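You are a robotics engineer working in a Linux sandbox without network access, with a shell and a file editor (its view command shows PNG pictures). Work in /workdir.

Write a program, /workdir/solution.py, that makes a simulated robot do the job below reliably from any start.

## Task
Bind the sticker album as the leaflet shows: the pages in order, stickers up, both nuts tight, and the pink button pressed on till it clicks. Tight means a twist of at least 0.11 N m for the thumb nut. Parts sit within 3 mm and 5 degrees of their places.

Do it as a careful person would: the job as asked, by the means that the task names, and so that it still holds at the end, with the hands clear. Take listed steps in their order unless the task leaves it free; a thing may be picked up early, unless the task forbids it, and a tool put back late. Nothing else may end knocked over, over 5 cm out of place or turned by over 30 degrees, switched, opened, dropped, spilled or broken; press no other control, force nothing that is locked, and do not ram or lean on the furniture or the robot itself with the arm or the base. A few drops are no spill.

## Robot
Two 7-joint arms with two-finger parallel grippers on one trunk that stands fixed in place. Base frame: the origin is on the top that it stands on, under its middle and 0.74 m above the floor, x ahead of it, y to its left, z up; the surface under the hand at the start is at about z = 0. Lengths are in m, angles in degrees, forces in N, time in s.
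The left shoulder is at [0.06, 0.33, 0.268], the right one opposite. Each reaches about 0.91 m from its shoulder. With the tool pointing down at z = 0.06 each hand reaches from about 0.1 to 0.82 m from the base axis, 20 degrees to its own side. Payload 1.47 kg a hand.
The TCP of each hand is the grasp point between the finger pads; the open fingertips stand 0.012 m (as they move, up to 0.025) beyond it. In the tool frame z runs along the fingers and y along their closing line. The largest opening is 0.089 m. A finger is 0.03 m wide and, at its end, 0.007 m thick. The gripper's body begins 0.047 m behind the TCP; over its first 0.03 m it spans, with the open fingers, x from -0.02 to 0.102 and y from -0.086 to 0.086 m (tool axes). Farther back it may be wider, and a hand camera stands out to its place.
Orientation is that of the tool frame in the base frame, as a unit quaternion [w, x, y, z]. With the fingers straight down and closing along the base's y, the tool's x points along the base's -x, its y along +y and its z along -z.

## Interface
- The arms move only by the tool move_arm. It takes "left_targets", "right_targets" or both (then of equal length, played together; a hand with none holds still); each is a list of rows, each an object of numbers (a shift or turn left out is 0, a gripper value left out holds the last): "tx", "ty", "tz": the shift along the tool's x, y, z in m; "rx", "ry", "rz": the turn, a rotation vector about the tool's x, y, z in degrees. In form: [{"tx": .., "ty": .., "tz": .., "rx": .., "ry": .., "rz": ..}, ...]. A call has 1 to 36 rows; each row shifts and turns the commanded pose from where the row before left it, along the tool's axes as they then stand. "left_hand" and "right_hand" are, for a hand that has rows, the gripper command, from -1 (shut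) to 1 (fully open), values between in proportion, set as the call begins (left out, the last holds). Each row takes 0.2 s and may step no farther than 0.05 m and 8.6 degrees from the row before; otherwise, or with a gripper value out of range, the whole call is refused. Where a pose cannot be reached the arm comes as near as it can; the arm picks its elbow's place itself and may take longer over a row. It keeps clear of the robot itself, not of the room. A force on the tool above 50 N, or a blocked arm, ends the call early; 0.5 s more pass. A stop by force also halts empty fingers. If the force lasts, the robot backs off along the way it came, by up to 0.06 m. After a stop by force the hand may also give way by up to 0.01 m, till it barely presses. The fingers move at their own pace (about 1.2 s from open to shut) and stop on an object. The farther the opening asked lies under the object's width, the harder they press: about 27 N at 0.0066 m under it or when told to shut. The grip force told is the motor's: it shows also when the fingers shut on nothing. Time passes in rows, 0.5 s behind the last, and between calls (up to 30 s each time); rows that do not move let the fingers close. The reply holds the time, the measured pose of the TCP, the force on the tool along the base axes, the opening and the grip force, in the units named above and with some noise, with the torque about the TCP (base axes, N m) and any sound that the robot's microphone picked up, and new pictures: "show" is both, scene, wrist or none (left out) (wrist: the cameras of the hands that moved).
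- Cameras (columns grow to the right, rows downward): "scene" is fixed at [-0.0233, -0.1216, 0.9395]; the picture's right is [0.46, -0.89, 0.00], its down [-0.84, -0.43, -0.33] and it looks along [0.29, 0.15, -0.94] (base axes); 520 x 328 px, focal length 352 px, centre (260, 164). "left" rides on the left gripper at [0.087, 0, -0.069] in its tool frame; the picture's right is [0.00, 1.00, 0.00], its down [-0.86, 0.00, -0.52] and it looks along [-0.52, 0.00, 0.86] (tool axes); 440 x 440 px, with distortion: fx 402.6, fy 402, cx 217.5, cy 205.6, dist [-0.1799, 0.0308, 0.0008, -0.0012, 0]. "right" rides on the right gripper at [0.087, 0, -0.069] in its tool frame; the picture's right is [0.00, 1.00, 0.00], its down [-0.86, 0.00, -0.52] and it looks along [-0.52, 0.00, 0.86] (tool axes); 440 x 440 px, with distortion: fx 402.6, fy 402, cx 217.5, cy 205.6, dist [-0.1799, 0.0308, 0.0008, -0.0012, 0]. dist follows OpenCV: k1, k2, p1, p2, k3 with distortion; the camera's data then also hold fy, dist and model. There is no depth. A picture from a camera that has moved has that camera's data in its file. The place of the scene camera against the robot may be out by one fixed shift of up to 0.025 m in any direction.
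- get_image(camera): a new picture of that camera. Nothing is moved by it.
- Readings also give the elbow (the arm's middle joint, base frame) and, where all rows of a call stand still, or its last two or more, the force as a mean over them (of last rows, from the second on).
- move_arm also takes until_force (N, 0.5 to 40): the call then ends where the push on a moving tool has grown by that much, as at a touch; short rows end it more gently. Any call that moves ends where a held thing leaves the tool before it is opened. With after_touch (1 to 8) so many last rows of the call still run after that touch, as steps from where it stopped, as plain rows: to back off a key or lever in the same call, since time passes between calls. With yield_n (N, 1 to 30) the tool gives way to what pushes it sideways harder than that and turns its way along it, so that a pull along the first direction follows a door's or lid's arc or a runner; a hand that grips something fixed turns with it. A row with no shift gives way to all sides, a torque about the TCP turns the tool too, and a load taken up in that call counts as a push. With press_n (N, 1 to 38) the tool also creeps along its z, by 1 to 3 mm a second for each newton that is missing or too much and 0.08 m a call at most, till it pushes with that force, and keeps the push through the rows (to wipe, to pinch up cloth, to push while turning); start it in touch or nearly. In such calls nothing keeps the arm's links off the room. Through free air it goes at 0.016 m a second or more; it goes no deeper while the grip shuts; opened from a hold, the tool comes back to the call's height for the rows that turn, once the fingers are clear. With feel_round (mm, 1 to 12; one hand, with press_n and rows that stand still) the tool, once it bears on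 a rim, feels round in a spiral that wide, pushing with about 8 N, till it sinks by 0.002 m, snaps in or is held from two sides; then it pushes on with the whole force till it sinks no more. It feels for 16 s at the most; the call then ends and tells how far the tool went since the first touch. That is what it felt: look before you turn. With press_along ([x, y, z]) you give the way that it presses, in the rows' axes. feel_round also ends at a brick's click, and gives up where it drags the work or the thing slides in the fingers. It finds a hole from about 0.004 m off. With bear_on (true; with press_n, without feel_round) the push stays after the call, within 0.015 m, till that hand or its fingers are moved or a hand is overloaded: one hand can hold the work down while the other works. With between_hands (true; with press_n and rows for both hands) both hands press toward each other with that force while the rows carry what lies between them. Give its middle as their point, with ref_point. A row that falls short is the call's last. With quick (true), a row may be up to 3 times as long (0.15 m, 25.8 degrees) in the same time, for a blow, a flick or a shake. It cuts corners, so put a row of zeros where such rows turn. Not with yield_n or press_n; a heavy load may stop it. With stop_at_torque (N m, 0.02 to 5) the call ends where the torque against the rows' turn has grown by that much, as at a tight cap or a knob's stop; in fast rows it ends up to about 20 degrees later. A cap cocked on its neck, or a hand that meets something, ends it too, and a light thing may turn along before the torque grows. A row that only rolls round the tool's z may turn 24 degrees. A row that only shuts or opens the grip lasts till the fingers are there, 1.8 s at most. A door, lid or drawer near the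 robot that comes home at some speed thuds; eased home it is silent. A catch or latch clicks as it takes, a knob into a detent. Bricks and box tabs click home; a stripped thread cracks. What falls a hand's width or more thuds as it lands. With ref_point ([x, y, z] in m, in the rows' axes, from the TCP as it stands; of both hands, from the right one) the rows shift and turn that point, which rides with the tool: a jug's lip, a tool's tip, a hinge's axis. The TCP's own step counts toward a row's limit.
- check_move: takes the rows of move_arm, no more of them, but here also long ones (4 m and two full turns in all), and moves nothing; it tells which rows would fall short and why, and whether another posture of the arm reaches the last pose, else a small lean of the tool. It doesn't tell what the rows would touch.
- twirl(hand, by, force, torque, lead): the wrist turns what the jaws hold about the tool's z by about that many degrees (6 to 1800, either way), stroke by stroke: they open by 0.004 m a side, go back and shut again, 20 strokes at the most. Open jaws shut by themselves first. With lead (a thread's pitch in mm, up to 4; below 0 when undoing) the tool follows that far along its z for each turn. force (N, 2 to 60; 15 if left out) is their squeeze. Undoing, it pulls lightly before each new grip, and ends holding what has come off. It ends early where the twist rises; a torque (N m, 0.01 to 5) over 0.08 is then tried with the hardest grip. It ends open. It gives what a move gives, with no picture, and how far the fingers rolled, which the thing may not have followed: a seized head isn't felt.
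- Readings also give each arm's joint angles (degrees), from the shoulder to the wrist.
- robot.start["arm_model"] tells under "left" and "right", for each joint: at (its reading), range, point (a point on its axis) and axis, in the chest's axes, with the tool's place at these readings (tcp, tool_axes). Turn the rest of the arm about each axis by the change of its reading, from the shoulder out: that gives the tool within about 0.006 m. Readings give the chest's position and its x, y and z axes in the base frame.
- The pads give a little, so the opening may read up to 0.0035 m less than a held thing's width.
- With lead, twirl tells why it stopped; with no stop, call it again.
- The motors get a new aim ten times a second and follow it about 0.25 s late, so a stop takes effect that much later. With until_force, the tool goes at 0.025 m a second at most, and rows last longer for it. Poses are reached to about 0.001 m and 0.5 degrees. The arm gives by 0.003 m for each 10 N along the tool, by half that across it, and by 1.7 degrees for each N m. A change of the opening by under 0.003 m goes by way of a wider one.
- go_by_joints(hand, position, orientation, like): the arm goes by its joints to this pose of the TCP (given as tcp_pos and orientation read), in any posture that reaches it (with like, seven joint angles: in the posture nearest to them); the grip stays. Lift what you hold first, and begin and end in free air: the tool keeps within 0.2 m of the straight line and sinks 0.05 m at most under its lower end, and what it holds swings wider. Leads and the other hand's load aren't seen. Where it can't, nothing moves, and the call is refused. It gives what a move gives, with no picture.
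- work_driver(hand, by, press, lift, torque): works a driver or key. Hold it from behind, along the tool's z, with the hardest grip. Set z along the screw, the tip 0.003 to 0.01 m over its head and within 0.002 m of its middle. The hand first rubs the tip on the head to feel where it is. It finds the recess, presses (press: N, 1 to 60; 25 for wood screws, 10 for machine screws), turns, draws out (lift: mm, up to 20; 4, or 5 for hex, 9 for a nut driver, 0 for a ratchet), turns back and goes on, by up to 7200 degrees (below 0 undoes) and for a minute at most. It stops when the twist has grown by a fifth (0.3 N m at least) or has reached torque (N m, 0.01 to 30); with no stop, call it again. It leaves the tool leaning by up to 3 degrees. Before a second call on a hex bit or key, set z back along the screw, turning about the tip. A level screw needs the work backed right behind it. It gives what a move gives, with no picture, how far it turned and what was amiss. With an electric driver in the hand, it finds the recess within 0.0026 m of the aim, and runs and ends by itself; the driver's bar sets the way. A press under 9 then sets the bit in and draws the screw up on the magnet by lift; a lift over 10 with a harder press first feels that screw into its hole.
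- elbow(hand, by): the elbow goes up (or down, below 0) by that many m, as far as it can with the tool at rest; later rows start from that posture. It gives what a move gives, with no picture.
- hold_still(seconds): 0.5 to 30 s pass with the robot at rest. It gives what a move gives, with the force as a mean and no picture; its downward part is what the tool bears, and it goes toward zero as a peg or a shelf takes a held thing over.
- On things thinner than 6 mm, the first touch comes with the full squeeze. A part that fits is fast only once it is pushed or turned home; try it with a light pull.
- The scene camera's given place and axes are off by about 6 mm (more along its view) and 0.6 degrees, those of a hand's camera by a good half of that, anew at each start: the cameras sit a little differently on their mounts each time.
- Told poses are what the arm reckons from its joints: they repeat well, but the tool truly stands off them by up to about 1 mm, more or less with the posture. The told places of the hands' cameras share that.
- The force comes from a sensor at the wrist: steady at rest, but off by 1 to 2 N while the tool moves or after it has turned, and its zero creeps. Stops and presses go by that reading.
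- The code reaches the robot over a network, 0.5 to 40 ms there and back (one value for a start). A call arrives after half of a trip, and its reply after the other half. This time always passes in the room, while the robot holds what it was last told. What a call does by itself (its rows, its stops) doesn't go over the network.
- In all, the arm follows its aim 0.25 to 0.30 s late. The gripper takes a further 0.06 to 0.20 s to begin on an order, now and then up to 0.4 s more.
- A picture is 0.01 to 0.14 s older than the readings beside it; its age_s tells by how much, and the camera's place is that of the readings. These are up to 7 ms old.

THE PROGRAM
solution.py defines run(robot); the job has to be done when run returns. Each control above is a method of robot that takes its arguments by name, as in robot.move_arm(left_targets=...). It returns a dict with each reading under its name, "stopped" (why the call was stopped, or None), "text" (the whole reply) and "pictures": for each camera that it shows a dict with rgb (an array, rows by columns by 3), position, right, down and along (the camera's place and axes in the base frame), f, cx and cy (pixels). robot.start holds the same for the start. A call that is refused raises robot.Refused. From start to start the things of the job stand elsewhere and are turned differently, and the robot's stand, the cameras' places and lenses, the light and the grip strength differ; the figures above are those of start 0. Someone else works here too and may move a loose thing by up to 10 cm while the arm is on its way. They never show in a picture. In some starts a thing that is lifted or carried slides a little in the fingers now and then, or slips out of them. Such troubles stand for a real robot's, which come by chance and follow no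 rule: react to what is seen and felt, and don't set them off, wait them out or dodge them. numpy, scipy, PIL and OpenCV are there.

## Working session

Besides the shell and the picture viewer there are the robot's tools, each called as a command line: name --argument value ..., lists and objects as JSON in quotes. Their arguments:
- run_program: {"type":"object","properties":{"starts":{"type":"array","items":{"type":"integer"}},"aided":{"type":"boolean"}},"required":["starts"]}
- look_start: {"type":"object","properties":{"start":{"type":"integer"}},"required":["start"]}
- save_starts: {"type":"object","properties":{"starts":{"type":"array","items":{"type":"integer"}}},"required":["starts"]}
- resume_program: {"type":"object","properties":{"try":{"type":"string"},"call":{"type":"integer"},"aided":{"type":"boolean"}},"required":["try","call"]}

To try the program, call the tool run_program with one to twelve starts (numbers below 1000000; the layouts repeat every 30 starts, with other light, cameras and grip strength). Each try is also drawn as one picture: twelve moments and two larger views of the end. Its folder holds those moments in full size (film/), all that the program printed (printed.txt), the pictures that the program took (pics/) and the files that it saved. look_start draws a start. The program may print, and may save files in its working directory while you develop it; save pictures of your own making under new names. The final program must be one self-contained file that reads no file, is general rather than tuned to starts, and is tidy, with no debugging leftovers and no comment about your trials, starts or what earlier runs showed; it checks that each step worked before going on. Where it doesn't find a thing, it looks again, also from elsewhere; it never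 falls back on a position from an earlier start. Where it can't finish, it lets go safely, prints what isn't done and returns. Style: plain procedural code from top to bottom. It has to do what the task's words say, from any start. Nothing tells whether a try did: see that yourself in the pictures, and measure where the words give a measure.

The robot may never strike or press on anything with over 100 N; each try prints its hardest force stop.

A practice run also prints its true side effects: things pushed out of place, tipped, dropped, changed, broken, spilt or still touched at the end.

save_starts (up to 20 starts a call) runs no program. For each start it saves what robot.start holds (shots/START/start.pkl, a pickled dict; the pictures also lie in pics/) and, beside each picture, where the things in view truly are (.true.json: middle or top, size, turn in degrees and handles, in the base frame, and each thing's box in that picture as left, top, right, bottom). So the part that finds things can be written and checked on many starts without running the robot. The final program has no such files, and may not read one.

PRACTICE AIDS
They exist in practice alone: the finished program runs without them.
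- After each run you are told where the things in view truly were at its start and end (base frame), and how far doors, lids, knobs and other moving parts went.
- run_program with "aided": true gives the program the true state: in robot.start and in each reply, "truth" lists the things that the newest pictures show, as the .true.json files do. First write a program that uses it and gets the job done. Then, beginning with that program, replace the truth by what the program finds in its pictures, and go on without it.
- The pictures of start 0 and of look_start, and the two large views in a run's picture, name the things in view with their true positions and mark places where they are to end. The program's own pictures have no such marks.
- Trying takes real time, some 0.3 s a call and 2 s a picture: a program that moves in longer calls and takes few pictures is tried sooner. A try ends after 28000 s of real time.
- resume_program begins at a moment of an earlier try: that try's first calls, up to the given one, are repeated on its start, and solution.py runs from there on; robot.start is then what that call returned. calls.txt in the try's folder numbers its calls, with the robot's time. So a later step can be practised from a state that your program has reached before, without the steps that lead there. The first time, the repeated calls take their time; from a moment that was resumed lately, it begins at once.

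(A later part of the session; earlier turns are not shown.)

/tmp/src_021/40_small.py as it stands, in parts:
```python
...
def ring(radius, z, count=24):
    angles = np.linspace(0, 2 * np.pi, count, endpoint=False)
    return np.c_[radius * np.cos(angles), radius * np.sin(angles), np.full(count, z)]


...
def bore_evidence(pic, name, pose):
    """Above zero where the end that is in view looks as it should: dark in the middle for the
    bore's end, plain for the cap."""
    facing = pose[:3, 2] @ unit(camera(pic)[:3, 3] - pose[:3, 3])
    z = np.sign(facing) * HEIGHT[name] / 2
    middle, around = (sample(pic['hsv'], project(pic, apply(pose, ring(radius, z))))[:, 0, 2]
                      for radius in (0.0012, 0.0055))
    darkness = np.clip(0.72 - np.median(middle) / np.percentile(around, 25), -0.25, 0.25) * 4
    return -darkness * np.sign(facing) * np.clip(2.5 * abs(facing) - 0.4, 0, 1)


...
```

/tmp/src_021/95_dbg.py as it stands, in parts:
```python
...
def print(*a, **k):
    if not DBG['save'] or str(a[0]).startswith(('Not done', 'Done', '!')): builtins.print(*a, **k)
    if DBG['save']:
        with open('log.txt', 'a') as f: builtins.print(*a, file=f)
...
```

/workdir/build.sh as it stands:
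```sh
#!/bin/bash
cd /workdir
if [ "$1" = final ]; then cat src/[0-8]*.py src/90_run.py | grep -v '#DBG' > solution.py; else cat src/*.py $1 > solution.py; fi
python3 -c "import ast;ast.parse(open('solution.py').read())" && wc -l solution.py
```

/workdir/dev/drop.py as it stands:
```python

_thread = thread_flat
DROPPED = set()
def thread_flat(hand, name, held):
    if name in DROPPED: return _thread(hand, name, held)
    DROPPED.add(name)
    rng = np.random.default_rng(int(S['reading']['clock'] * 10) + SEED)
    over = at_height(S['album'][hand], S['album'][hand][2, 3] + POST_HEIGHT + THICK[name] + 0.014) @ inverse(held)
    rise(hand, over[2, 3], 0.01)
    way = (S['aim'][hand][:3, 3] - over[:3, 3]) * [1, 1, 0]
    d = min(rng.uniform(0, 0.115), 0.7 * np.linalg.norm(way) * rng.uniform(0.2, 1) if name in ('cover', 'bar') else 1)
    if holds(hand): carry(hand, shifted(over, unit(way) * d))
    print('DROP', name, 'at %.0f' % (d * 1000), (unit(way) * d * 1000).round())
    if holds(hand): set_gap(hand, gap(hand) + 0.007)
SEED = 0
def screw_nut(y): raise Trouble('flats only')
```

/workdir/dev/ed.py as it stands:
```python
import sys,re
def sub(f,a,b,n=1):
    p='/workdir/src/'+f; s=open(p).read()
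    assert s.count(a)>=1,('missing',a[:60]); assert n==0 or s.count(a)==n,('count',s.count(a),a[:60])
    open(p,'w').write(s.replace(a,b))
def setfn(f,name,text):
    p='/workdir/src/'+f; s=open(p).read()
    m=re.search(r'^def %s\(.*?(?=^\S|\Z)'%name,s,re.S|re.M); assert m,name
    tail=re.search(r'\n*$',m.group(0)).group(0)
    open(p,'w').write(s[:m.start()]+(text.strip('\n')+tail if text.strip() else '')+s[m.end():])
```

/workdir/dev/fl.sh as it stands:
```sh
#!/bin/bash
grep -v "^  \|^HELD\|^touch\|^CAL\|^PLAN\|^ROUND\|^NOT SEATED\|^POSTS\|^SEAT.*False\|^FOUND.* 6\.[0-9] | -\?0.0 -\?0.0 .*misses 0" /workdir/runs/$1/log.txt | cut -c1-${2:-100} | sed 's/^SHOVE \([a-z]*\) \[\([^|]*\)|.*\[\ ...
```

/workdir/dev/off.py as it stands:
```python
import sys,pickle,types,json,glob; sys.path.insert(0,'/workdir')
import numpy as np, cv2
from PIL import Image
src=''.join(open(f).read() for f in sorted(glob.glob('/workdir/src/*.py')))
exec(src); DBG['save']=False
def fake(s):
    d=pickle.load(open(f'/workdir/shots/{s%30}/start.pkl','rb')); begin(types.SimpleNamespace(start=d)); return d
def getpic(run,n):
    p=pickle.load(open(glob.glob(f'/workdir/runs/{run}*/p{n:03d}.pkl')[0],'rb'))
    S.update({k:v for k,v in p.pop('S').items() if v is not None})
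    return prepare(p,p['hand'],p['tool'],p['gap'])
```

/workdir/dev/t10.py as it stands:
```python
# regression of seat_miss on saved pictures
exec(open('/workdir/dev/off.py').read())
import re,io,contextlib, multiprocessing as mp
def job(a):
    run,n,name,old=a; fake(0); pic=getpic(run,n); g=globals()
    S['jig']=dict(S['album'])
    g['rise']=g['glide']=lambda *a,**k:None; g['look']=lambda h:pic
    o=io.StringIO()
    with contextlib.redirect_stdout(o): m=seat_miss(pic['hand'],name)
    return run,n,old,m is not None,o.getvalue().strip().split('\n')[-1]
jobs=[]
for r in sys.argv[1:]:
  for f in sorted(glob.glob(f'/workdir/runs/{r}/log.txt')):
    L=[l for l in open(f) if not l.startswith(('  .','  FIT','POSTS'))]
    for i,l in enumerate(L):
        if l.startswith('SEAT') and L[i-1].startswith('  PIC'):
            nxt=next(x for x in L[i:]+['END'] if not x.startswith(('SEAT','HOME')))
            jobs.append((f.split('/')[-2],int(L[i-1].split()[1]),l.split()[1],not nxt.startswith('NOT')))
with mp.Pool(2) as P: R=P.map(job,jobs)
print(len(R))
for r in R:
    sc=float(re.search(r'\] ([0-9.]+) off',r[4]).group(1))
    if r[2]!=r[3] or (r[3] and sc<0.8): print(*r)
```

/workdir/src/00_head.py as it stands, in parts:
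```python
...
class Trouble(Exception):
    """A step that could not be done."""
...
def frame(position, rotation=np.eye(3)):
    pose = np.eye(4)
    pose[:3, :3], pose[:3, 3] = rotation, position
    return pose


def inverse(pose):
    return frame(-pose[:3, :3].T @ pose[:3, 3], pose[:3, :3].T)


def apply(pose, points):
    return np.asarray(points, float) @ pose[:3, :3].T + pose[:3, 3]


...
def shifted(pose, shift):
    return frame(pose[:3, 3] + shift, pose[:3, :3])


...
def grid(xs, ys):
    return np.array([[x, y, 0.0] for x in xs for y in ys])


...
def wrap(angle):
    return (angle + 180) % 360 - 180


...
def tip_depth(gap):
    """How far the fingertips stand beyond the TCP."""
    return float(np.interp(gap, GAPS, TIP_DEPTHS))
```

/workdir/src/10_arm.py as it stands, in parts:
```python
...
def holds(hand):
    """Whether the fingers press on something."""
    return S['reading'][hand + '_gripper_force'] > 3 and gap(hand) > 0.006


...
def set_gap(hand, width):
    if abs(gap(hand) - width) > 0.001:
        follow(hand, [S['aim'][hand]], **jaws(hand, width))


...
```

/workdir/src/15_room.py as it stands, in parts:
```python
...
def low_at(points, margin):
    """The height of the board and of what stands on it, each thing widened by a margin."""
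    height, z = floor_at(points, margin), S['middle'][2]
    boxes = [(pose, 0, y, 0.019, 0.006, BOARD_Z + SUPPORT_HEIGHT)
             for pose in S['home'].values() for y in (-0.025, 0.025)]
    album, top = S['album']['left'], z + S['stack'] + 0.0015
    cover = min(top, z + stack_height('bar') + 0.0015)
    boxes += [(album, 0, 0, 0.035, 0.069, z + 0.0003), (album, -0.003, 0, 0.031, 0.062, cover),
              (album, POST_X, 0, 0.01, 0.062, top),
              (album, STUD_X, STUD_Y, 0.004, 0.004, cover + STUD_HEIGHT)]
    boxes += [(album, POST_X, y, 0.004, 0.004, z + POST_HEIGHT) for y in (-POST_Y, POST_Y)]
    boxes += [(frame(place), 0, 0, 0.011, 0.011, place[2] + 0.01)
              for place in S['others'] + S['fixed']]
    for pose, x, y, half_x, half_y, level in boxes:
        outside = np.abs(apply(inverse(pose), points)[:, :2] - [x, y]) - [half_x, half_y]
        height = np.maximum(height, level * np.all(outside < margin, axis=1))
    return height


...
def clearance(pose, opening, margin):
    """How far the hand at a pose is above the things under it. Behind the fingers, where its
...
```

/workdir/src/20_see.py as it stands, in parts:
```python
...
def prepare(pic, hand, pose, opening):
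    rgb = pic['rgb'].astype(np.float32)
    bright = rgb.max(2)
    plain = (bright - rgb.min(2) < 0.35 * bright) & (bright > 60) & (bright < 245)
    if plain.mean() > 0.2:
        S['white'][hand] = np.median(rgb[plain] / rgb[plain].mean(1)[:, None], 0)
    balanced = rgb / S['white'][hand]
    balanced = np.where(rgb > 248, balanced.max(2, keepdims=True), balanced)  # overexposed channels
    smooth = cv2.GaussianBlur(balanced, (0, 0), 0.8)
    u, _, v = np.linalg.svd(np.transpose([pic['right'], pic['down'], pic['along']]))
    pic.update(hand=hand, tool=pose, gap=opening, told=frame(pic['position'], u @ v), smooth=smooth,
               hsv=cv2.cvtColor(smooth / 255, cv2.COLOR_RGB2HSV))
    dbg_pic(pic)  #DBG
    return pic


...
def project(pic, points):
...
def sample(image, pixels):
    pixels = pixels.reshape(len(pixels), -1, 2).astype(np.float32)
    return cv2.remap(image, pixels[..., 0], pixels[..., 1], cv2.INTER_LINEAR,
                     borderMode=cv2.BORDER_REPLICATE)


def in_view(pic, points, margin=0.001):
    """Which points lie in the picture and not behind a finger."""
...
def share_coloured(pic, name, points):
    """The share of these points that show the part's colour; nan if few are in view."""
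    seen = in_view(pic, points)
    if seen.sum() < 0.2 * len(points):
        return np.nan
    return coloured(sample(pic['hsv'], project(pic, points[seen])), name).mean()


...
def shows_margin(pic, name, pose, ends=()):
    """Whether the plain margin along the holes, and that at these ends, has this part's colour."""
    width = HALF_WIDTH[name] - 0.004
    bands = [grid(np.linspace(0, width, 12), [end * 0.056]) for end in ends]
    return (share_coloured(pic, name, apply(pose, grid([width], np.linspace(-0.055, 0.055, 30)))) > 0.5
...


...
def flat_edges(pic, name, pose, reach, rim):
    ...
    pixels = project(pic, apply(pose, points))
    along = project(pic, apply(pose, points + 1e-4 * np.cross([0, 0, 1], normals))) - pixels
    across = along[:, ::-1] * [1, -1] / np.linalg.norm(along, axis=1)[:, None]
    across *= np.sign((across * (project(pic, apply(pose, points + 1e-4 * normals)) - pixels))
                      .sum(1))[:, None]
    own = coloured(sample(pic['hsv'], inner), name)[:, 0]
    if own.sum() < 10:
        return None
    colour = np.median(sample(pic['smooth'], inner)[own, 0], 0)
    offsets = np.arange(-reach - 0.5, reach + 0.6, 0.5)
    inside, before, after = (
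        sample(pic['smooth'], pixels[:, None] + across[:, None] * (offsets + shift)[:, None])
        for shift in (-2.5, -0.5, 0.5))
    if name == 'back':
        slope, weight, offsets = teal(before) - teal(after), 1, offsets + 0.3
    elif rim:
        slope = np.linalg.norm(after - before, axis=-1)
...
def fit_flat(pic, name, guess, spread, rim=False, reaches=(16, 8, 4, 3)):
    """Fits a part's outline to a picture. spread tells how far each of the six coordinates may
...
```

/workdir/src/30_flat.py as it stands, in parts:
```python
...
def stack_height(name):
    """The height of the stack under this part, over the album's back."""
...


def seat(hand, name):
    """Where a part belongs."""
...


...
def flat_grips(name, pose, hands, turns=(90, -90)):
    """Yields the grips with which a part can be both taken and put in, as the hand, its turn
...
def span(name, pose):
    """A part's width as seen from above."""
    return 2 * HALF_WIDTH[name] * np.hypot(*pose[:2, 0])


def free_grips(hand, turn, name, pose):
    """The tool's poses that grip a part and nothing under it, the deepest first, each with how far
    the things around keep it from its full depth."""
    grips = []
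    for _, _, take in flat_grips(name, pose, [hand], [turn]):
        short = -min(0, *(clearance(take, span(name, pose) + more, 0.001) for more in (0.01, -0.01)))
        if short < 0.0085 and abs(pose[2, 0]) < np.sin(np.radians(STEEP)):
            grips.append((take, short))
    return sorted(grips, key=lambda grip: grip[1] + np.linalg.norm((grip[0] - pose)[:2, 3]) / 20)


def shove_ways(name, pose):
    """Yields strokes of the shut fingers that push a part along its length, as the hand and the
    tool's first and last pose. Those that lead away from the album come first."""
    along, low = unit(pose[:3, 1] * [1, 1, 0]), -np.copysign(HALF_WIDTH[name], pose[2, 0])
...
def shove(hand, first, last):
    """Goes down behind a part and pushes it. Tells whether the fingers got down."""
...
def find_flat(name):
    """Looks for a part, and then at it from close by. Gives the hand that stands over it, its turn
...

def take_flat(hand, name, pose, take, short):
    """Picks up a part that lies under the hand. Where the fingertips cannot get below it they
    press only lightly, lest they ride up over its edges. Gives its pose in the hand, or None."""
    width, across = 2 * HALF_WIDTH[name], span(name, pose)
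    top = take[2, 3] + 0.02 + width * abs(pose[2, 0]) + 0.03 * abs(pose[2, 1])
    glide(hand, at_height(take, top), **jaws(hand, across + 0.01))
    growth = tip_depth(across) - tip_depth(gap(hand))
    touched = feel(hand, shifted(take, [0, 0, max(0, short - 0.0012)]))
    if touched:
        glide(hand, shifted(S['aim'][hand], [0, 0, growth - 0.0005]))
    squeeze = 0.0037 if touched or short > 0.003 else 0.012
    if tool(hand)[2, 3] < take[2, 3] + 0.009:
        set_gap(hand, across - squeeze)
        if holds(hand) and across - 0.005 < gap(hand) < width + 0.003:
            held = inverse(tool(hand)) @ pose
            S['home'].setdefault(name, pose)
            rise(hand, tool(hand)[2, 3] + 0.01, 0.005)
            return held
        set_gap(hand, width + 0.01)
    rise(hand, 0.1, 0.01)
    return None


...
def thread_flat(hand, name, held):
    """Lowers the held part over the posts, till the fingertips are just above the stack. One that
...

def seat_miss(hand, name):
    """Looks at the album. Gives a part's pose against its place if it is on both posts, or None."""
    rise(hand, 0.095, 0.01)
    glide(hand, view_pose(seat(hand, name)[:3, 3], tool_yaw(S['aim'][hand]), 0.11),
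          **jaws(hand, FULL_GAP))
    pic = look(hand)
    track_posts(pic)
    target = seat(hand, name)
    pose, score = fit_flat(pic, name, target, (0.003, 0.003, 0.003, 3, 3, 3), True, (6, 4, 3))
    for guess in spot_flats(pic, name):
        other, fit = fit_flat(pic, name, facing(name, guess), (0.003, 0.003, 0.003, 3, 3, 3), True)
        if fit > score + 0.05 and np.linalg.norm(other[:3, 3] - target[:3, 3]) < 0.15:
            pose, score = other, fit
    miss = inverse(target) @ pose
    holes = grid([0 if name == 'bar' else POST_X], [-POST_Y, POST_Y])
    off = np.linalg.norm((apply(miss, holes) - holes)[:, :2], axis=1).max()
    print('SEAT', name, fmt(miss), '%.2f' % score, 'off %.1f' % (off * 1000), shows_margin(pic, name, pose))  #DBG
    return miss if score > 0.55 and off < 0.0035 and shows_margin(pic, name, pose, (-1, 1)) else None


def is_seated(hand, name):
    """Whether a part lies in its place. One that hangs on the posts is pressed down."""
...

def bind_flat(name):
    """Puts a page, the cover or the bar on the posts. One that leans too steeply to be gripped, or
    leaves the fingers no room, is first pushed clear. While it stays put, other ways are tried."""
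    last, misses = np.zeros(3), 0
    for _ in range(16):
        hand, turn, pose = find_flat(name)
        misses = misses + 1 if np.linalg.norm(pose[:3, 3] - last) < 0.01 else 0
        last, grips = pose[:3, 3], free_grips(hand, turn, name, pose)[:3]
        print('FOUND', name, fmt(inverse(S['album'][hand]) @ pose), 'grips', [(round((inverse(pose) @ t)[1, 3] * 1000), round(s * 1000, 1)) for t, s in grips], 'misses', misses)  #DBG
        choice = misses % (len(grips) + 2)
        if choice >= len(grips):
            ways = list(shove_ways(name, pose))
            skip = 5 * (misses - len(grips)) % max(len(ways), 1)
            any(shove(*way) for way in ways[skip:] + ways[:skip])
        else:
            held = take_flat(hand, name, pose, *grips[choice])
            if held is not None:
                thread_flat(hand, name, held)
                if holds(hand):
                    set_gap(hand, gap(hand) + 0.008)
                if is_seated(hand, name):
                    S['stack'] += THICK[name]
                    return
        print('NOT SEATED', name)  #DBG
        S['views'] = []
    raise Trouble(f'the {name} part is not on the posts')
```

```bash
cd /workdir; cat > /tmp/e.py <<'EOF'
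import sys; sys.path.insert(0,'/workdir/dev')
from ed import *
sub('15_room.py', "z + S['stack'] + 0.0015\n", "z + S['stack']\n")
sub('15_room.py', "z + stack_height('bar') + 0.0015)", "z + stack_height('bar'))")
setfn('30_flat.py','free_grips','''
def free_grips(hand, turn, name, pose):
    """The tool's poses that grip a part, the deepest first, each with how far above it the tool
    has to stop, lest the closing fingers catch the stack under the part too."""
    grips, across = [], span(name, pose)
    for _, _, take in flat_grips(name, pose, [hand], [turn]):
        landing, closing = (tip_depth(across) - tip_depth(opening) - clearance(take, opening, 0.001)
                            for opening in (across + 0.01, across - 0.01))
        short = max(landing, closing, 0)
        if short < 0.0076 and abs(pose[2, 0]) < np.sin(np.radians(STEEP)):
            stop = max(0, closing + 0.0003) if closing > landing + 0.001 else 0
            grips.append((short + np.linalg.norm((take - pose)[:2, 3]) / 20, take, stop))
    return [grip[1:] for grip in sorted(grips, key=lambda grip: grip[0])]
''')
sub('30_flat.py', "def take_flat(hand, name, pose, take, short):", "def take_flat(hand, name, pose, take, stop):")
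sub('30_flat.py', "shifted(take, [0, 0, max(0, short - 0.0012)])", "shifted(take, [0, 0, stop])")
sub('30_flat.py', "if touched or short > 0.003 else", "if touched or stop > 0.002 else")
EOF
python3 /tmp/e.py; cat > /tmp/a.py <<'EOF'
exec(open('/workdir/dev/off.py').read())
fake(3)
pic=getpic('028_start3',25)
S['jig']=S['album']
target=seat('right','red')
pose,score=fit_flat(pic,'red',target,(0.003, 0.003, 0.003, 3, 3, 3), True, (6, 4, 3))
print(fmt(inverse(target)@pose),score)
w=0.022
for nm,b in (('long',grid([w], np.linspace(-0.055, 0.055, 30))),('e-',grid(np.linspace(0, w, 12), [-0.056])),('e+',grid(np.linspace(0, w, 12), [0.056]))):
    P=apply(pose,b); print(nm,share_coloured(pic,'red',P), in_view(pic,P).sum()); print(sample(pic['hsv'],project(pic,P))[:,0].round(2)[:12])
cv2.imwrite('/workdir/out/a.png',DBG['last'][...,::-1])
EOF
python3 /tmp/a.py; grep -n "PIC 25" -B3 -A12 runs/028_start3/log.txt | cut -c1-200
```

```text
  FIT 25 red [321.7 11.7 16.7 | 0.5 -0.4 0.9] 0.83 203
[0.0 1.2 1.2 | 0.5 -0.4 0.9] 0.8275862068965517
long 0.8666666666666667 30
[[348.81   0.57   0.6 ]
 [357.81   0.57   0.6 ]
 [358.07   0.57   0.59]
 [358.34   0.58   0.56]
 [358.53   0.58   0.59]
 [358.83   0.59   0.65]
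 [359.37   0.58   0.67]
 [359.5    0.58   0.67]
 [358.88   0.58   0.66]
 [359.21   0.57   0.66]
 [358.6    0.58   0.66]
 [358.9    0.58   0.66]]
e- 0.25 12
[[  0.1    0.6    0.58]
 [157.55   0.6    0.59]
 [333.9    0.59   0.6 ]
 [ 64.4    0.6    0.61]
 [145.9    0.59   0.62]
 [358.5    0.59   0.6 ]
 [134.51   0.58   0.59]
 [ 43.75   0.58   0.57]
 [ 23.85   0.75   0.47]
 [ 32.12   0.8    0.48]
 [ 29.49   0.66   0.52]
 [  1.21   0.58   0.6 ]]
e+ 1.0 12
[[358.61   0.57   0.69]
 [358.72   0.56   0.71]
 [358.2    0.57   0.72]
 [358.63   0.56   0.73]
 [358.9    0.56   0.73]
 [358.28   0.56   0.73]
 [357.25   0.55   0.71]
 [357.41   0.55   0.72]
 [357.47   0.55   0.72]
 [357.     0.54   0.73]
 [357.88   0.54   0.73]
 [357.28   0.53   0.74]]
194-  .118 200s r rise<seat_miss [321.3 11.4 94.7] y-90 s1 e [-0.2  0.1 -0.3] F [-0.4, -0.2, 0.1] g59.5/0 el-0.28 J4,7=136,-34 J5,6=-4,39 
195-  .119 202s r seat_miss<is_seated [321.3 22.0 109.5] y-90 s0 e [-0.3  0.3 -0.5] F [-0.1, -0.1, -0.1] g88.7/0 el-0.28 J4,7=133,-34 J5,6=-3,43 
196-  .120 202s r look<seat_miss [321.3 22.0 109.4] y-90 s0 e [-0.3  0.3 -0.6] F [-0.2, 0.1, 0.1] g88.7/0 el-0.28 J4,7=133,-34 J5,6=-3,43 
197:  PIC 25
198-POSTS 0.4 0.4  1.00
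199-  FIT 25 red [321.7 11.7 16.7 | 0.5 -0.4 0.9] 0.83 203
200-  FIT 25 red [321.7 11.8 16.8 | 0.6 -0.4 0.9] 0.82 203
201-SEAT red [0.0 1.2 1.2 | 0.5 -0.4 0.9] 0.83 off 1.6 True
202-NOT SEATED red
203-  .121 204s r rise<park [321.1 21.6 149.7] y-90 s0 e [-0.5 -0.1 -0.3] F [0.0, 0.2, -0.1] g88.7/0 el-0.29 J4,7=131,-37 J5,6=0,49 
204-  .122 206s r swing<park [449.1 -389.7 379.9] y-90 s0 e [-0.9 -0.3 -0.1] F [0.4, 0.0, -0.2] g88.7/0 el-0.33 J4,7=108,-98 J5,6=-1,87 
205-  .123 209s l swing<travel [322.4 -124.1 299.9] y90 s0 e [ 0.8 -0.3 -0.1] F [-0.2, -0.2, 0.1] g88.7/0 el0.25 J4,7=94,-27 J5,6=-4,77 
206-  .124 210s l look<sightings [321.2 -123.4 299.9] y90 s0 e [-0.4  0.4 -0.1] F [-0.2, -0.2, 0.1] g88.7/0 el0.26 J4,7=95,-27 J5,6=-4,77 
207-  PIC 26
208-  .125 212s l swing<travel [320.5 14.3 150.2] y91 s0 e [-0.1  0.3  0.2] F [-0.3, 0.2, 0.1] g88.7/0 el0.30 J4,7=137,-41 J5,6=3,49 
209-  .126 213s l travel<find_flat [320.5 14.0 109.6] y91 s0 e [-0.1  0.  -0.4] F [0.0, -0.3, 0.3] g88.7/0 el0.29 J4,7=139,-39 J5,6=0,42 
```

```bash
cd /workdir; grep -n "hsv" src/*.py dev/*.py | cut -c1-170; cat > /tmp/e.py <<'EOF'
import sys; sys.path.insert(0,'/workdir/dev')
from ed import *
sub('20_see.py', """    smooth = cv2.GaussianBlur(balanced, (0, 0), 0.8)
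""", "")
sub('20_see.py', """told=frame(pic['position'], u @ v), smooth=smooth,
               hsv=cv2.cvtColor(smooth / 255, cv2.COLOR_RGB2HSV))""", """told=frame(pic['position'], u @ v),
               smooth=cv2.GaussianBlur(balanced, (0, 0), 0.8))""")
setfn('20_see.py','coloured','''
def coloured(image, name):
    """Which pixels have a part's colour."""
    hue, spread, least, most = COLOUR[name]
    hsv = cv2.cvtColor(image / 255, cv2.COLOR_RGB2HSV)
    return ((np.abs(wrap(hsv[..., 0] - hue)) < spread) & (hsv[..., 1] > least)
            & (hsv[..., 1] <= most) & (hsv[..., 2] > 0.12))
''')
sub('20_see.py', "pic['hsv']", "pic['smooth']", 0)
sub('40_small.py', """    middle, around = (sample(pic['hsv'], project(pic, apply(pose, ring(radius, z))))[:, 0, 2]""",
"""    middle, around = (sample(pic['smooth'], project(pic, apply(pose, ring(radius, z)))).max(2)""")
EOF
python3 /tmp/e.py; sed -i "s/print(sample(pic\['hsv'\].*//" /tmp/a.py; python3 /tmp/a.py; grep -n hsv src/*.py
```

```text
src/20_see.py:21:               hsv=cv2.cvtColor(smooth / 255, cv2.COLOR_RGB2HSV))
src/20_see.py:83:def coloured(hsv, name):
src/20_see.py:85:    return ((np.abs(wrap(hsv[..., 0] - hue)) < spread) & (hsv[..., 1] > least)
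src/20_see.py:86:            & (hsv[..., 1] <= most) & (hsv[..., 2] > 0.12))
src/20_see.py:94:    return coloured(sample(pic['hsv'], project(pic, points[seen])), name).mean()
src/20_see.py:99:    mask = coloured(pic['hsv'], name).astype(np.uint8)
src/20_see.py:241:    own = coloured(sample(pic['hsv'], inner), name)[:, 0]
src/40_small.py:53:    middle, around = (sample(pic['hsv'], project(pic, apply(pose, ring(radius, z))))[:, 0, 2]
src/95_dbg.py:25:        pickle.dump({k: v for k, v in pic.items() if k not in ('smooth', 'hsv')} | dict(S={k: S.get(k) for k in ('mount', 'album', 'middle', 'white')}), 
dev/col.py:17:                px=project(pic,pts); h=sample(pic['hsv'],px)[:,0]; ref=COLOUR.get(name,(30,))[0]
dev/r1.py:19:        mk=cv2.resize(cv2.getRectSubPix(coloured(pic['hsv'],name).astype(np.uint8)*255,(76,76),(float(u),float(v))),None,fx=3,fy=3)
  FIT 25 red [321.8 11.9 17.1 | 0.7 -0.5 0.9] 0.79 203
[0.1 1.4 1.7 | 0.7 -0.5 1.0] 0.7931034482758621
long 0.9333333333333333 30
e- 0.75 12
e+ 1.0 12
src/20_see.py:85:    hsv = cv2.cvtColor(image / 255, cv2.COLOR_RGB2HSV)
src/20_see.py:86:    return ((np.abs(wrap(hsv[..., 0] - hue)) < spread) & (hsv[..., 1] > least)
src/20_see.py:87:            & (hsv[..., 1] <= most) & (hsv[..., 2] > 0.12))
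src/95_dbg.py:25:        pickle.dump({k: v for k, v in pic.items() if k not in ('smooth', 'hsv')} | dict(S={k: S.get(k) for k in ('mount', 'album', 'middle', 'white')}), open('p%03d.pkl' % pic['n'], 'wb'))
```

```bash
cd /workdir; cat > /tmp/e.py <<'EOF'
import sys; sys.path.insert(0,'/workdir/dev')
from ed import *
sub('30_flat.py', '''def seat_miss(hand, name):''', '''def on_posts(hand, name, pose):
    """Whether both holes of a part at this pose lie at the posts."""
    holes = grid([0 if name == 'bar' else POST_X], [-POST_Y, POST_Y])
    misses = apply(pose, holes) - apply(seat(hand, name), holes)
    return np.linalg.norm(misses[:, :2], axis=1).max() < 0.0035


def seat_miss(hand, name):''')
sub('30_flat.py', '''    miss = inverse(target) @ pose
    holes = grid([0 if name == 'bar' else POST_X], [-POST_Y, POST_Y])
    off = np.linalg.norm((apply(miss, holes) - holes)[:, :2], axis=1).max()
    print('SEAT', name, fmt(miss), '%.2f' % score, 'off %.1f' % (off * 1000), shows_margin(pic, name, pose))  #DBG
    return miss if score > 0.55 and off < 0.0035 and shows_margin(pic, name, pose, (-1, 1)) else None
''', '''    print('SEAT', name, fmt(inverse(target) @ pose), '%.2f' % score, shows_margin(pic, name, pose, (-1, 1)), on_posts(hand, name, pose))  #DBG
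    if score > 0.55 and on_posts(hand, name, pose) and shows_margin(pic, name, pose, (-1, 1)):
        return inverse(target) @ pose
    return None
''')
setfn('30_flat.py','bind_flat','''
def move_flat(hand, turn, name, pose, misses):
    """Takes a part to the posts and lets go. One that leans too steeply to be gripped, or leaves
    the fingers no room, is only pushed clear. After each miss another way is tried. Tells whether
    the part was picked up."""
    grips = free_grips(hand, turn, name, pose)[:3]
    print('FOUND', name, fmt(inverse(S['album'][hand]) @ pose), 'grips', [(round((inverse(pose) @ t)[1, 3] * 1000), round(s * 1000, 1)) for t, s in grips], 'misses', misses)  #DBG
    choice = misses % (len(grips) + 2)
    if choice >= len(grips):
        ways = list(shove_ways(name, pose))
        skip = 5 * (misses - len(grips)) % max(len(ways), 1)
        for way in ways[skip:] + ways[:skip]:
            if shove(*way):
                break
        return False
    held = take_flat(hand, name, pose, *grips[choice])
    if held is None:
        return False
    thread_flat(hand, name, held)
    if holds(hand):
        set_gap(hand, gap(hand) + 0.008)
    return True


def bind_flat(name):
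    """Puts a page, the cover or the bar on the posts, from wherever it is or has fallen."""
    last, misses = np.zeros(3), 0
    for _ in range(16):
        hand, turn, pose = find_flat(name)
        misses = misses + 1 if np.linalg.norm(pose[:3, 3] - last) < 0.01 else 0
        last = pose[:3, 3]
        there = misses == 0 and on_posts(hand, name, pose)
        if (there or move_flat(hand, turn, name, pose, misses)) and is_seated(hand, name):
            S['stack'] += THICK[name]
            return
        print('NOT SEATED', name)  #DBG
        S['views'] = []
    raise Trouble(f'the {name} part is not on the posts')
''')
EOF
python3 /tmp/e.py; ./build.sh dev/drop.py; (time OMP_NUM_THREADS=1 python3 dev/t10.py '020*' '021*' '022*') 2>&1 | tail -15
```

```text
1658 solution.py
161
Traceback (most recent call last):
  File "/workdir/dev/t10.py", line 22, in <module>
    sc=float(re.search(r'\] ([0-9.]+) off',r[4]).group(1))
             ^^^^^^^^^^^^^^^^^^^^^^^^^^^^^^^^^^^^^^^^^
AttributeError: 'NoneType' object has no attribute 'group'

real	0m12.251s
user	0m22.172s
sys	0m0.387s
```

```bash
cd /workdir; cat dev/t10.py
```

```text
# regression of seat_miss on saved pictures
exec(open('/workdir/dev/off.py').read())
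import re,io,contextlib, multiprocessing as mp
def job(a):
    run,n,name,old=a; fake(0); pic=getpic(run,n); g=globals()
    S['jig']=dict(S['album'])
    g['rise']=g['glide']=lambda *a,**k:None; g['look']=lambda h:pic
    o=io.StringIO()
    with contextlib.redirect_stdout(o): m=seat_miss(pic['hand'],name)
    return run,n,old,m is not None,o.getvalue().strip().split('\n')[-1]
jobs=[]
for r in sys.argv[1:]:
  for f in sorted(glob.glob(f'/workdir/runs/{r}/log.txt')):
    L=[l for l in open(f) if not l.startswith(('  .','  FIT','POSTS'))]
    for i,l in enumerate(L):
        if l.startswith('SEAT') and L[i-1].startswith('  PIC'):
            nxt=next(x for x in L[i:]+['END'] if not x.startswith(('SEAT','HOME')))
            jobs.append((f.split('/')[-2],int(L[i-1].split()[1]),l.split()[1],not nxt.startswith('NOT')))
with mp.Pool(2) as P: R=P.map(job,jobs)
print(len(R))
for r in R:
    sc=float(re.search(r'\] ([0-9.]+) off',r[4]).group(1))
    if r[2]!=r[3] or (r[3] and sc<0.8): print(*r)
```

run_program --starts '[3,4,155,7]' --aided true

```text
start 3: the program ran to its end; ended at 995 s after 627 calls; force stops 0; side effects: none; picture: runs/029_start3/film.png
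truly, at the start (base frame, m): sticker page middle [0.322, -0.214, 0.018], turned -90.0 degrees; sticker page middle [0.422, 0.236, 0.018], turned -90.0 degrees; sticker page middle [0.222, -0.214, 0.018], turned -90.0 degrees; sticker page middle [0.222, 0.236, 0.018], turned -90.0 degrees; sticker page middle [0.422, -0.214, 0.018], turned -90.0 degrees; sticker page middle [0.322, 0.236, 0.018], turned -90.0 degrees; album cover middle [0.432, 0.011, 0.021], turned -90.0 degrees; spine bar middle [0.207, 0.011, 0.02], turned -90.0 degrees; thumb nut middle [0.457, -0.082, 0.016], turned 20.0 degrees; thumb nut middle [0.327, -0.099, 0.016], turned -88.0 degrees; press button middle [0.118, -0.026, 0.006], turned -7.0 degrees; album back middle [0.322, 0.011, 0.027], turned -90.0 degrees; cream project board middle [0.322, 0.011, 0.009], turned -90.0 degrees; sticker album leaflet middle [0.619, 0.029, 0.133], turned -92.0 degrees
truly, at the end (base frame, m): sticker page middle [0.318, 0.012, 0.014], turned -90.0 degrees; sticker page middle [0.319, 0.011, 0.017], turned -90.0 degrees; sticker page middle [0.318, 0.011, 0.019], turned -90.0 degrees; sticker page middle [0.318, 0.011, 0.021], turned -91.0 degrees; sticker page middle [0.318, 0.012, 0.024], turned -90.0 degrees; sticker page middle [0.318, 0.011, 0.026], turned -90.0 degrees; album cover middle [0.322, 0.011, 0.031], turned -90.0 degrees; spine bar middle [0.339, 0.012, 0.034], turned -90.0 degrees; thumb nut middle [0.457, -0.082, 0.016], turned 20.0 degrees; thumb nut middle [0.326, -0.099, 0.016], turned -89.0 degrees; press button middle [0.118, -0.026, 0.006], turned -7.0 degrees; ball of twine middle [0.662, -0.5, 0.035], turned 90.0 degrees
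Not done: first nut, second nut, button (flats only)

start 4: the program ran to its end; ended at 623 s after 423 calls; force stops 0; side effects: none; picture: runs/029_start4/film.png
truly, at the start (base frame, m): sticker page middle [0.372, -0.164, 0.018], turned -90.0 degrees; sticker page middle [0.471, 0.286, 0.018], turned -90.0 degrees; sticker page middle [0.272, -0.164, 0.018], turned -90.0 degrees; sticker page middle [0.271, 0.286, 0.018], turned -90.0 degrees; sticker page middle [0.472, -0.164, 0.018], turned -90.0 degrees; sticker page middle [0.371, 0.286, 0.018], turned -90.0 degrees; album cover middle [0.482, 0.061, 0.021], turned -90.0 degrees; spine bar middle [0.257, 0.061, 0.02], turned -90.0 degrees; thumb nut middle [0.327, -0.035, 0.016], turned -92.0 degrees; thumb nut middle [0.224, 0.091, 0.016], turned 73.0 degrees; press button middle [0.367, -0.063, 0.015], turned 144.0 degrees; album back middle [0.372, 0.061, 0.027], turned -90.0 degrees; cream project board middle [0.372, 0.061, 0.009], turned -90.0 degrees; sticker album leaflet middle [0.65, -0.004, 0.133], turned -90.0 degrees
truly, at the end (base frame, m): sticker page middle [0.369, 0.264, 0.022], turned -80.0 degrees; sticker page middle [0.369, 0.264, 0.025], turned -80.0 degrees; sticker page middle [0.369, 0.264, 0.027], turned -80.0 degrees; sticker page middle [0.369, 0.263, 0.03], turned -81.0 degrees; sticker page middle [0.369, 0.264, 0.032], turned -80.0 degrees; sticker page middle [0.37, 0.06, 0.014], turned -92.0 degrees; album cover middle [0.483, 0.06, 0.021], turned -92.0 degrees; spine bar middle [0.257, 0.061, 0.02], turned -90.0 degrees; thumb nut middle [0.327, -0.035, 0.016], turned -92.0 degrees; thumb nut middle [0.224, 0.091, 0.016], turned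 73.0 degrees; press button middle [0.367, -0.063, 0.015], turned 144.0 degrees; album back middle [0.373, 0.265, 0.035], turned -80.0 degrees
Not done: purple, cover, bar, first nut, second nut, button (the purple part is not on the posts)

start 155: the program ran to its end; ended at 1012 s after 647 calls; force stops 0; side effects: none; picture: runs/029_start155/film.png
truly, at the start (base frame, m): sticker page middle [0.372, -0.114, 0.018], turned -90.0 degrees; sticker page middle [0.471, 0.336, 0.018], turned -90.0 degrees; sticker page middle [0.272, -0.114, 0.018], turned -90.0 degrees; sticker page middle [0.271, 0.336, 0.018], turned -90.0 degrees; sticker page middle [0.472, -0.114, 0.018], turned -90.0 degrees; sticker page middle [0.371, 0.336, 0.018], turned -90.0 degrees; album cover middle [0.482, 0.111, 0.021], turned -90.0 degrees; spine bar middle [0.257, 0.111, 0.02], turned -90.0 degrees; thumb nut middle [0.093, 0.217, 0.007], turned -88.0 degrees; thumb nut middle [0.229, -0.018, 0.016], turned -7.0 degrees; press button middle [0.198, -0.138, 0.006], turned -97.0 degrees; album back middle [0.372, 0.111, 0.027], turned -90.0 degrees; cream project board middle [0.372, 0.111, 0.009], turned -90.0 degrees; sticker album leaflet middle [0.658, 0.124, 0.133], turned -93.0 degrees; ball of twine middle [0.712, -0.399, 0.035], turned 90.0 degrees
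truly, at the end (base frame, m): sticker page middle [0.368, 0.111, 0.014], turned -90.0 degrees; sticker page middle [0.368, 0.112, 0.017], turned -90.0 degrees; sticker page middle [0.368, 0.113, 0.019], turned -90.0 degrees; sticker page middle [0.368, 0.111, 0.021], turned -90.0 degrees; sticker page middle [0.369, 0.111, 0.024], turned -90.0 degrees; sticker page middle [0.368, 0.112, 0.026], turned -89.0 degrees; album cover middle [0.371, 0.111, 0.031], turned -90.0 degrees; spine bar middle [0.389, 0.113, 0.034], turned -90.0 degrees; thumb nut middle [0.093, 0.217, 0.007], turned -88.0 degrees; thumb nut middle [0.229, -0.018, 0.016], turned -7.0 degrees; press button middle [0.198, -0.138, 0.006], turned -97.0 degrees
Not done: first nut, second nut, button (flats only)

start 7: the program ran to its end; ended at 753 s after 501 calls; force stops 0; side effects: none; picture: runs/029_start7/film.png
truly, at the start (base frame, m): sticker page middle [0.372, -0.114, 0.018], turned -90.0 degrees; sticker page middle [0.472, 0.336, 0.018], turned -90.0 degrees; sticker page middle [0.272, -0.114, 0.018], turned -90.0 degrees; sticker page middle [0.272, 0.336, 0.018], turned -90.0 degrees; sticker page middle [0.472, -0.114, 0.018], turned -90.0 degrees; sticker page middle [0.372, 0.336, 0.018], turned -90.0 degrees; album cover middle [0.482, 0.111, 0.021], turned -90.0 degrees; spine bar middle [0.257, 0.111, 0.02], turned -90.0 degrees; thumb nut middle [0.522, 0.014, 0.016], turned 46.0 degrees; thumb nut middle [0.43, 0.448, 0.007], turned 15.0 degrees; press button middle [0.117, 0.005, 0.006], turned -130.0 degrees; album back middle [0.372, 0.111, 0.027], turned -90.0 degrees; cream project board middle [0.372, 0.111, 0.009], turned -90.0 degrees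; sticker album leaflet middle [0.666, 0.076, 0.133], turned -88.0 degrees; ball of twine middle [0.712, -0.4, 0.035], turned 90.0 degrees
truly, at the end (base frame, m): sticker page middle [0.369, 0.111, 0.014], turned -90.0 degrees; sticker page middle [0.368, 0.112, 0.017], turned -90.0 degrees; sticker page middle [0.369, 0.111, 0.019], turned -90.0 degrees; sticker page middle [0.368, 0.11, 0.021], turned -90.0 degrees; sticker page middle [0.368, 0.111, 0.024], turned -90.0 degrees; sticker page middle [0.369, 0.111, 0.026], turned -90.0 degrees; album cover middle [0.372, 0.111, 0.031], turned -90.0 degrees; spine bar middle [0.389, 0.111, 0.034], turned -90.0 degrees; thumb nut middle [0.522, 0.014, 0.016], turned 46.0 degrees; thumb nut middle [0.43, 0.448, 0.007], turned 15.0 degrees; press button middle [0.117, 0.005, 0.006], turned -130.0 degrees; ball of twine middle [0.712, -0.4, 0.035], turned 90.0 degrees
Not done: first nut, second nut, button (flats only)
```

```bash
cd /workdir; dev/fl.sh 029_start4 140 | tail -50; sed -i "s/ off',r\[4\]/ (True|False)',r[4]/" dev/t10.py
```

```text
STATE cal at call 33
FOUND red [3.0 -225.7 5.4 | -0.0 -0.0 -0.0] grips [(0, 0), (-17, 0), (17, 0)] misses 0
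DROP red at 0 [ 0. -0.  0.]
SEAT red [0.0 0.1 -0.2 | 0.1 -0.3 0.7] 0.86 True True
DROP orange at 44 [19. 40.  0.]
FOUND orange [30.2 37.1 18.3 | -5.5 55.8 6.4] grips [] misses 0
SHOVE right 420.3 15.1 42.1 > 412.7 84.7 42.1 
FOUND orange [61.5 71.3 2.3 | -0.4 4.6 -25.3] grips [(55, 0)] misses 0
SEAT orange [0.4 0.4 -1.1 | 0.4 0.3 -0.1] 0.99 True True
DROP yellow at 101 [-40. -93.   0.]
FOUND yellow [-41.1 -94.3 9.9 | -0.5 -0.4 -0.1] grips [(-17, 0), (-36, 0), (-56, 0)] misses 0
SEAT yellow [0.0 -0.6 -0.1 | 0.0 -0.1 0.2] 0.97 True True
DROP green at 49 [-20.  45.   0.]
FOUND green [-18.9 45.4 9.1 | 0.1 0.1 2.0] grips [(36, 0), (56, 0)] misses 0
SEAT green [0.6 -0.1 -0.7 | 0.1 0.0 0.3] 0.95 True True
FOUND blue [102.8 -225.7 5.5 | -0.0 -0.0 0.0] grips [(0, 0), (17, 0), (36, 0)] misses 0
DROP blue at 10 [ 4. -9.  0.]
FOUND blue [2.5 -7.7 27.2 | 0.3 -29.0 1.4] grips [] misses 0
SHOVE left 359.5 138.7 49.6 > 360.7 68.7 49.6 
FOUND blue [-12.5 -21.9 12.7 | -0.1 -0.0 -1.5] grips [(17, 0), (36, 0), (-56, np.float64(7.0))] misses 0
SEAT blue [-0.5 -0.1 -0.2 | -0.2 0.2 0.2] 0.98 True True
DROP purple at 21 [ 0. 21.  0.]
FOUND purple [-0.7 21.7 26.8 | -1.9 -26.9 0.1] grips [(-17, 0)] misses 0
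PUT BACK purple [-0.1 17.3 -5.2 | -1.9 -27.3 -0.4]
FOUND purple [-3.8 226.5 32.3 | -0.9 -25.2 8.4] grips [(0, 0), (-17, 0), (17, 0)] misses 0
FOUND purple [-13.5 225.0 22.4 | -0.3 0.1 16.0] grips [(0, 0), (-17, 0), (17, 0)] misses 0
FOUND purple [-14.8 224.4 22.5 | -0.3 0.0 17.3] grips [(0, 0), (-17, 0), (17, 0)] misses 1
SEAT purple [1.1 -0.7 -13.7 | 0.1 -0.8 -1.9] 1.00 True True
HOME -4.3 False
SEAT purple [0.9 -0.5 -13.7 | 0.3 -0.7 -1.9] 1.00 True True
HOME -4.1 False
FOUND purple [0.7 -2.0 5.3 | -2.2 -0.2 -1.7] grips [] misses 1
FOUND purple [0.6 -1.7 5.1 | -2.2 -0.1 -1.8] grips [] misses 2
FOUND purple [0.5 -2.0 5.0 | -2.1 -0.2 -1.6] grips [] misses 3
FOUND purple [0.7 -1.8 4.9 | -2.0 0.2 -1.8] grips [] misses 4
FOUND purple [0.7 -1.8 4.9 | -2.0 -0.1 -1.6] grips [] misses 5
FOUND purple [0.7 -1.9 5.0 | -2.0 -0.3 -1.7] grips [] misses 6
FOUND purple [0.7 -1.8 5.1 | -2.2 -0.2 -1.7] grips [] misses 7
FOUND purple [0.4 -2.0 5.2 | -2.1 -0.2 -1.7] grips [] misses 8
FOUND purple [0.7 -1.9 5.2 | -2.1 -0.6 -1.7] grips [] misses 9
FOUND purple [0.6 -1.8 5.4 | -2.2 0.0 -1.7] grips [] misses 10
Not done: purple, cover, bar, first nut, second nut, button (the purple part is not on the posts)
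```

```bash
cd /workdir; grep -n "DROP purple" -A42 runs/029_start4/log.txt | cut -c1-190
```

```text
416:DROP purple at 21 [ 0. 21.  0.]
417-  .268 399s l set_gap<thread_flat [372.5 82.5 76.7] y90 s0 e [-0.  -0.4  0.1] F [0.1, 0.0, -0.1] g59.7/0 el0.29 J4,7=143,-51 J5,6=-1,35 
418-  .269 400s l rise<seat_miss [372.5 82.7 95.4] y90 s0 e [-0.  -0.2  0.4] F [0.1, -0.1, -0.3] g59.7/0 el0.30 J4,7=142,-52 J5,6=0,38 
419-  .270 401s l seat_miss<is_seated [372.2 58.1 110.1] y90 s0 e [0.1 0.2 0.1] F [0.1, 0.0, -0.2] g88.8/0 el0.30 J4,7=139,-49 J5,6=0,41 
420-  .271 402s l look<seat_miss [372.2 58.2 110.1] y90 s0 e [0.1 0.3 0.1] F [0.1, -0.1, -0.2] g88.8/0 el0.30 J4,7=139,-49 J5,6=0,41 
421-  PIC 47
422-POSTS -0.4 -0.8  0.50
423-  FIT 47 purple [373.2 62.1 24.9 | 2.1 -6.3 -1.6] 0.64 204
424-  FIT 47 purple [372.2 82.9 40.8 | -2.7 -26.7 -0.3] 0.94 204
425-SEAT purple [-0.0 21.2 13.1 | -2.5 -26.8 0.0] 0.94 True False
426-NOT SEATED purple
427-  .272 403s l rise<travel [372.0 57.8 150.0] y90 s0 e [-0.1 -0.1  0. ] F [0.0, -0.2, 0.0] g88.8/0 el0.31 J4,7=136,-51 J5,6=2,49 
428-  .273 404s l swing<travel [372.9 -72.8 300.6] y90 s0 e [ 0.4 -0.4  0.6] F [0.3, -0.2, -0.2] g88.8/0 el0.27 J4,7=98,-36 J5,6=-3,76 
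429-  .274 405s l look<sightings [372.7 -72.5 300.4] y90 s0 e [ 0.2 -0.1  0.4] F [0.2, 0.0, -0.1] g88.8/0 el0.27 J4,7=98,-35 J5,6=-3,76 
430-  PIC 48
431-  .275 407s l swing<travel [373.8 85.6 150.5] y89 s0 e [0.7 0.8 0.5] F [-0.1, 0.2, -0.4] g88.8/0 el0.31 J4,7=139,-55 J5,6=3,49 
432-  .276 408s l travel<find_flat [372.9 84.6 112.3] y89 s0 e [-0.2 -0.2 -0.2] F [-0.1, -0.3, 0.1] g88.8/0 el0.30 J4,7=142,-54 J5,6=2,42 
433-  .277 409s l look<measure_flat [372.8 84.6 112.6] y89 s0 e [-0.3 -0.2  0.1] F [-0.1, -0.3, -0.1] g88.8/0 el0.30 J4,7=142,-54 J5,6=2,42 
434-  PIC 49
435-  FIT 49 purple [371.6 83.4 39.5 | -2.1 -26.9 -0.2] 0.96 204
436-FOUND purple [-0.7 21.7 26.8 | -1.9 -26.9 0.1] grips [(-17, 0)] misses 0
437-  .278 410s l take_flat<move_flat [371.8 66.0 87.4] y89 s0 e [ 0.5 -0.4  0. ] F [-0.1, -0.2, -0.1] g56.7/0 el0.29 J4,7=140,-50 J5,6=-1,38 
438-  .279 413s l feel<take_flat [371.6 66.6 43.2] y89 s0 e [0.3 0.2 0.3] F [-0.6, 0.4, 2.9] g56.7/1 el0.28 J4,7=142,-46 J5,6=-6,30 
439-  .280 415s l set_gap<take_flat [371.7 66.1 44.8] y89 s0 e [ 0.4 -0.3  1.9] F [-2.0, 1.1, 6.6] g51.3/28 el0.28 J4,7=142,-47 J5,6=-5,30 
440-  .281 416s l rise<take_flat [370.9 66.3 53.9] y89 s0 e [-0.4 -0.1 -0.9] F [-0.1, 0.0, -0.9] g51.3/28 el0.28 J4,7=142,-47 J5,6=-4,32 
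441-PUT BACK purple [-0.1 17.3 -5.2 | -1.9 -27.3 -0.4]
442-  .282 417s l rise<put_back [371.2 66.9 83.5] y89 s0 e [-0.1  0.5 -0.5] F [-0.1, 0.2, -1.2] g51.3/28 el0.29 J4,7=141,-50 J5,6=-1,37 
443-  .283 419s l carry<put_back [375.4 269.1 83.9] y90 s0 e [ 0.5  0.2 -0.1] F [0.0, -0.2, -1.0] g51.3/28 el0.33 J4,7=158,-80 J5,6=2,35 
444-  .284 421s l put_back<thread_flat [375.6 268.6 53.2] y90 s0 e [ 0.7 -0.3  3. ] F [-1.2, 0.6, 7.0] g51.3/27 el0.32 J4,7=159,-80 J5,6=1,28 
445-  .285 422s l feel<put_back [375.4 268.6 53.2] y90 s0 e [ 0.5 -0.3  0. ] F [-0.1, 0.0, 0.9] g51.3/28 el0.33 J4,7=159,-80 J5,6=1,28 stopped in row 2 (left hand): the force on the tool cha
446-  .286 423s l set_gap<move_flat [375.3 268.6 53.2] y90 s0 e [ 0.4 -0.3  0. ] F [0.0, 0.1, -0.1] g59.7/0 el0.33 J4,7=159,-80 J5,6=1,28 
447-  .287 424s l rise<seat_miss [375.3 268.8 95.2] y90 s0 e [ 0.4 -0.1  0.2] F [0.1, -0.1, 0.1] g59.7/0 el0.33 J4,7=158,-80 J5,6=2,38 
448-  .288 426s l seat_miss<is_seated [371.9 57.3 110.0] y90 s0 e [-0.2 -0.6  0. ] F [-0.1, -0.3, 0.0] g88.8/0 el0.30 J4,7=138,-49 J5,6=-0,42 
449-  .289 427s l look<seat_miss [372.1 57.8 110.3] y90 s0 e [-0.  -0.1  0.3] F [-0.2, -0.2, 0.0] g88.8/0 el0.30 J4,7=139,-49 J5,6=-0,41 
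450-  PIC 50
451-POSTS 3.2 -3.2  0.00
452-SEAT purple [0.0 0.0 0.0 | -0.0 0.0 -0.0] 0.00 False True
453-NOT SEATED purple
454-  .290 428s l rise<travel [371.7 58.0 150.1] y90 s0 e [-0.4  0.1  0.1] F [-0.6, -0.2, -0.2] g88.8/0 el0.30 J4,7=136,-51 J5,6=2,49 
455-  .291 430s l swing<travel [371.9 -73.0 300.1] y90 s0 e [-0.6 -0.6  0.1] F [-0.3, -0.2, 0.0] g88.8/0 el0.27 J4,7=98,-35 J5,6=-3,76 
456-  .292 430s l look<sightings [373.1 -72.2 300.1] y90 s0 e [0.6 0.2 0.1] F [-0.3, -0.2, 0.0] g88.8/0 el0.27 J4,7=98,-35 J5,6=-3,76 
457-  PIC 51
458-  .293 432s l swing<travel [371.7 306.2 149.6] y96 s0 e [-0.3  0.7 -0.4] F [0.1, -0.2, 0.0] g88.8/0 el0.33 J4,7=155,-80 J5,6=0,50 
```

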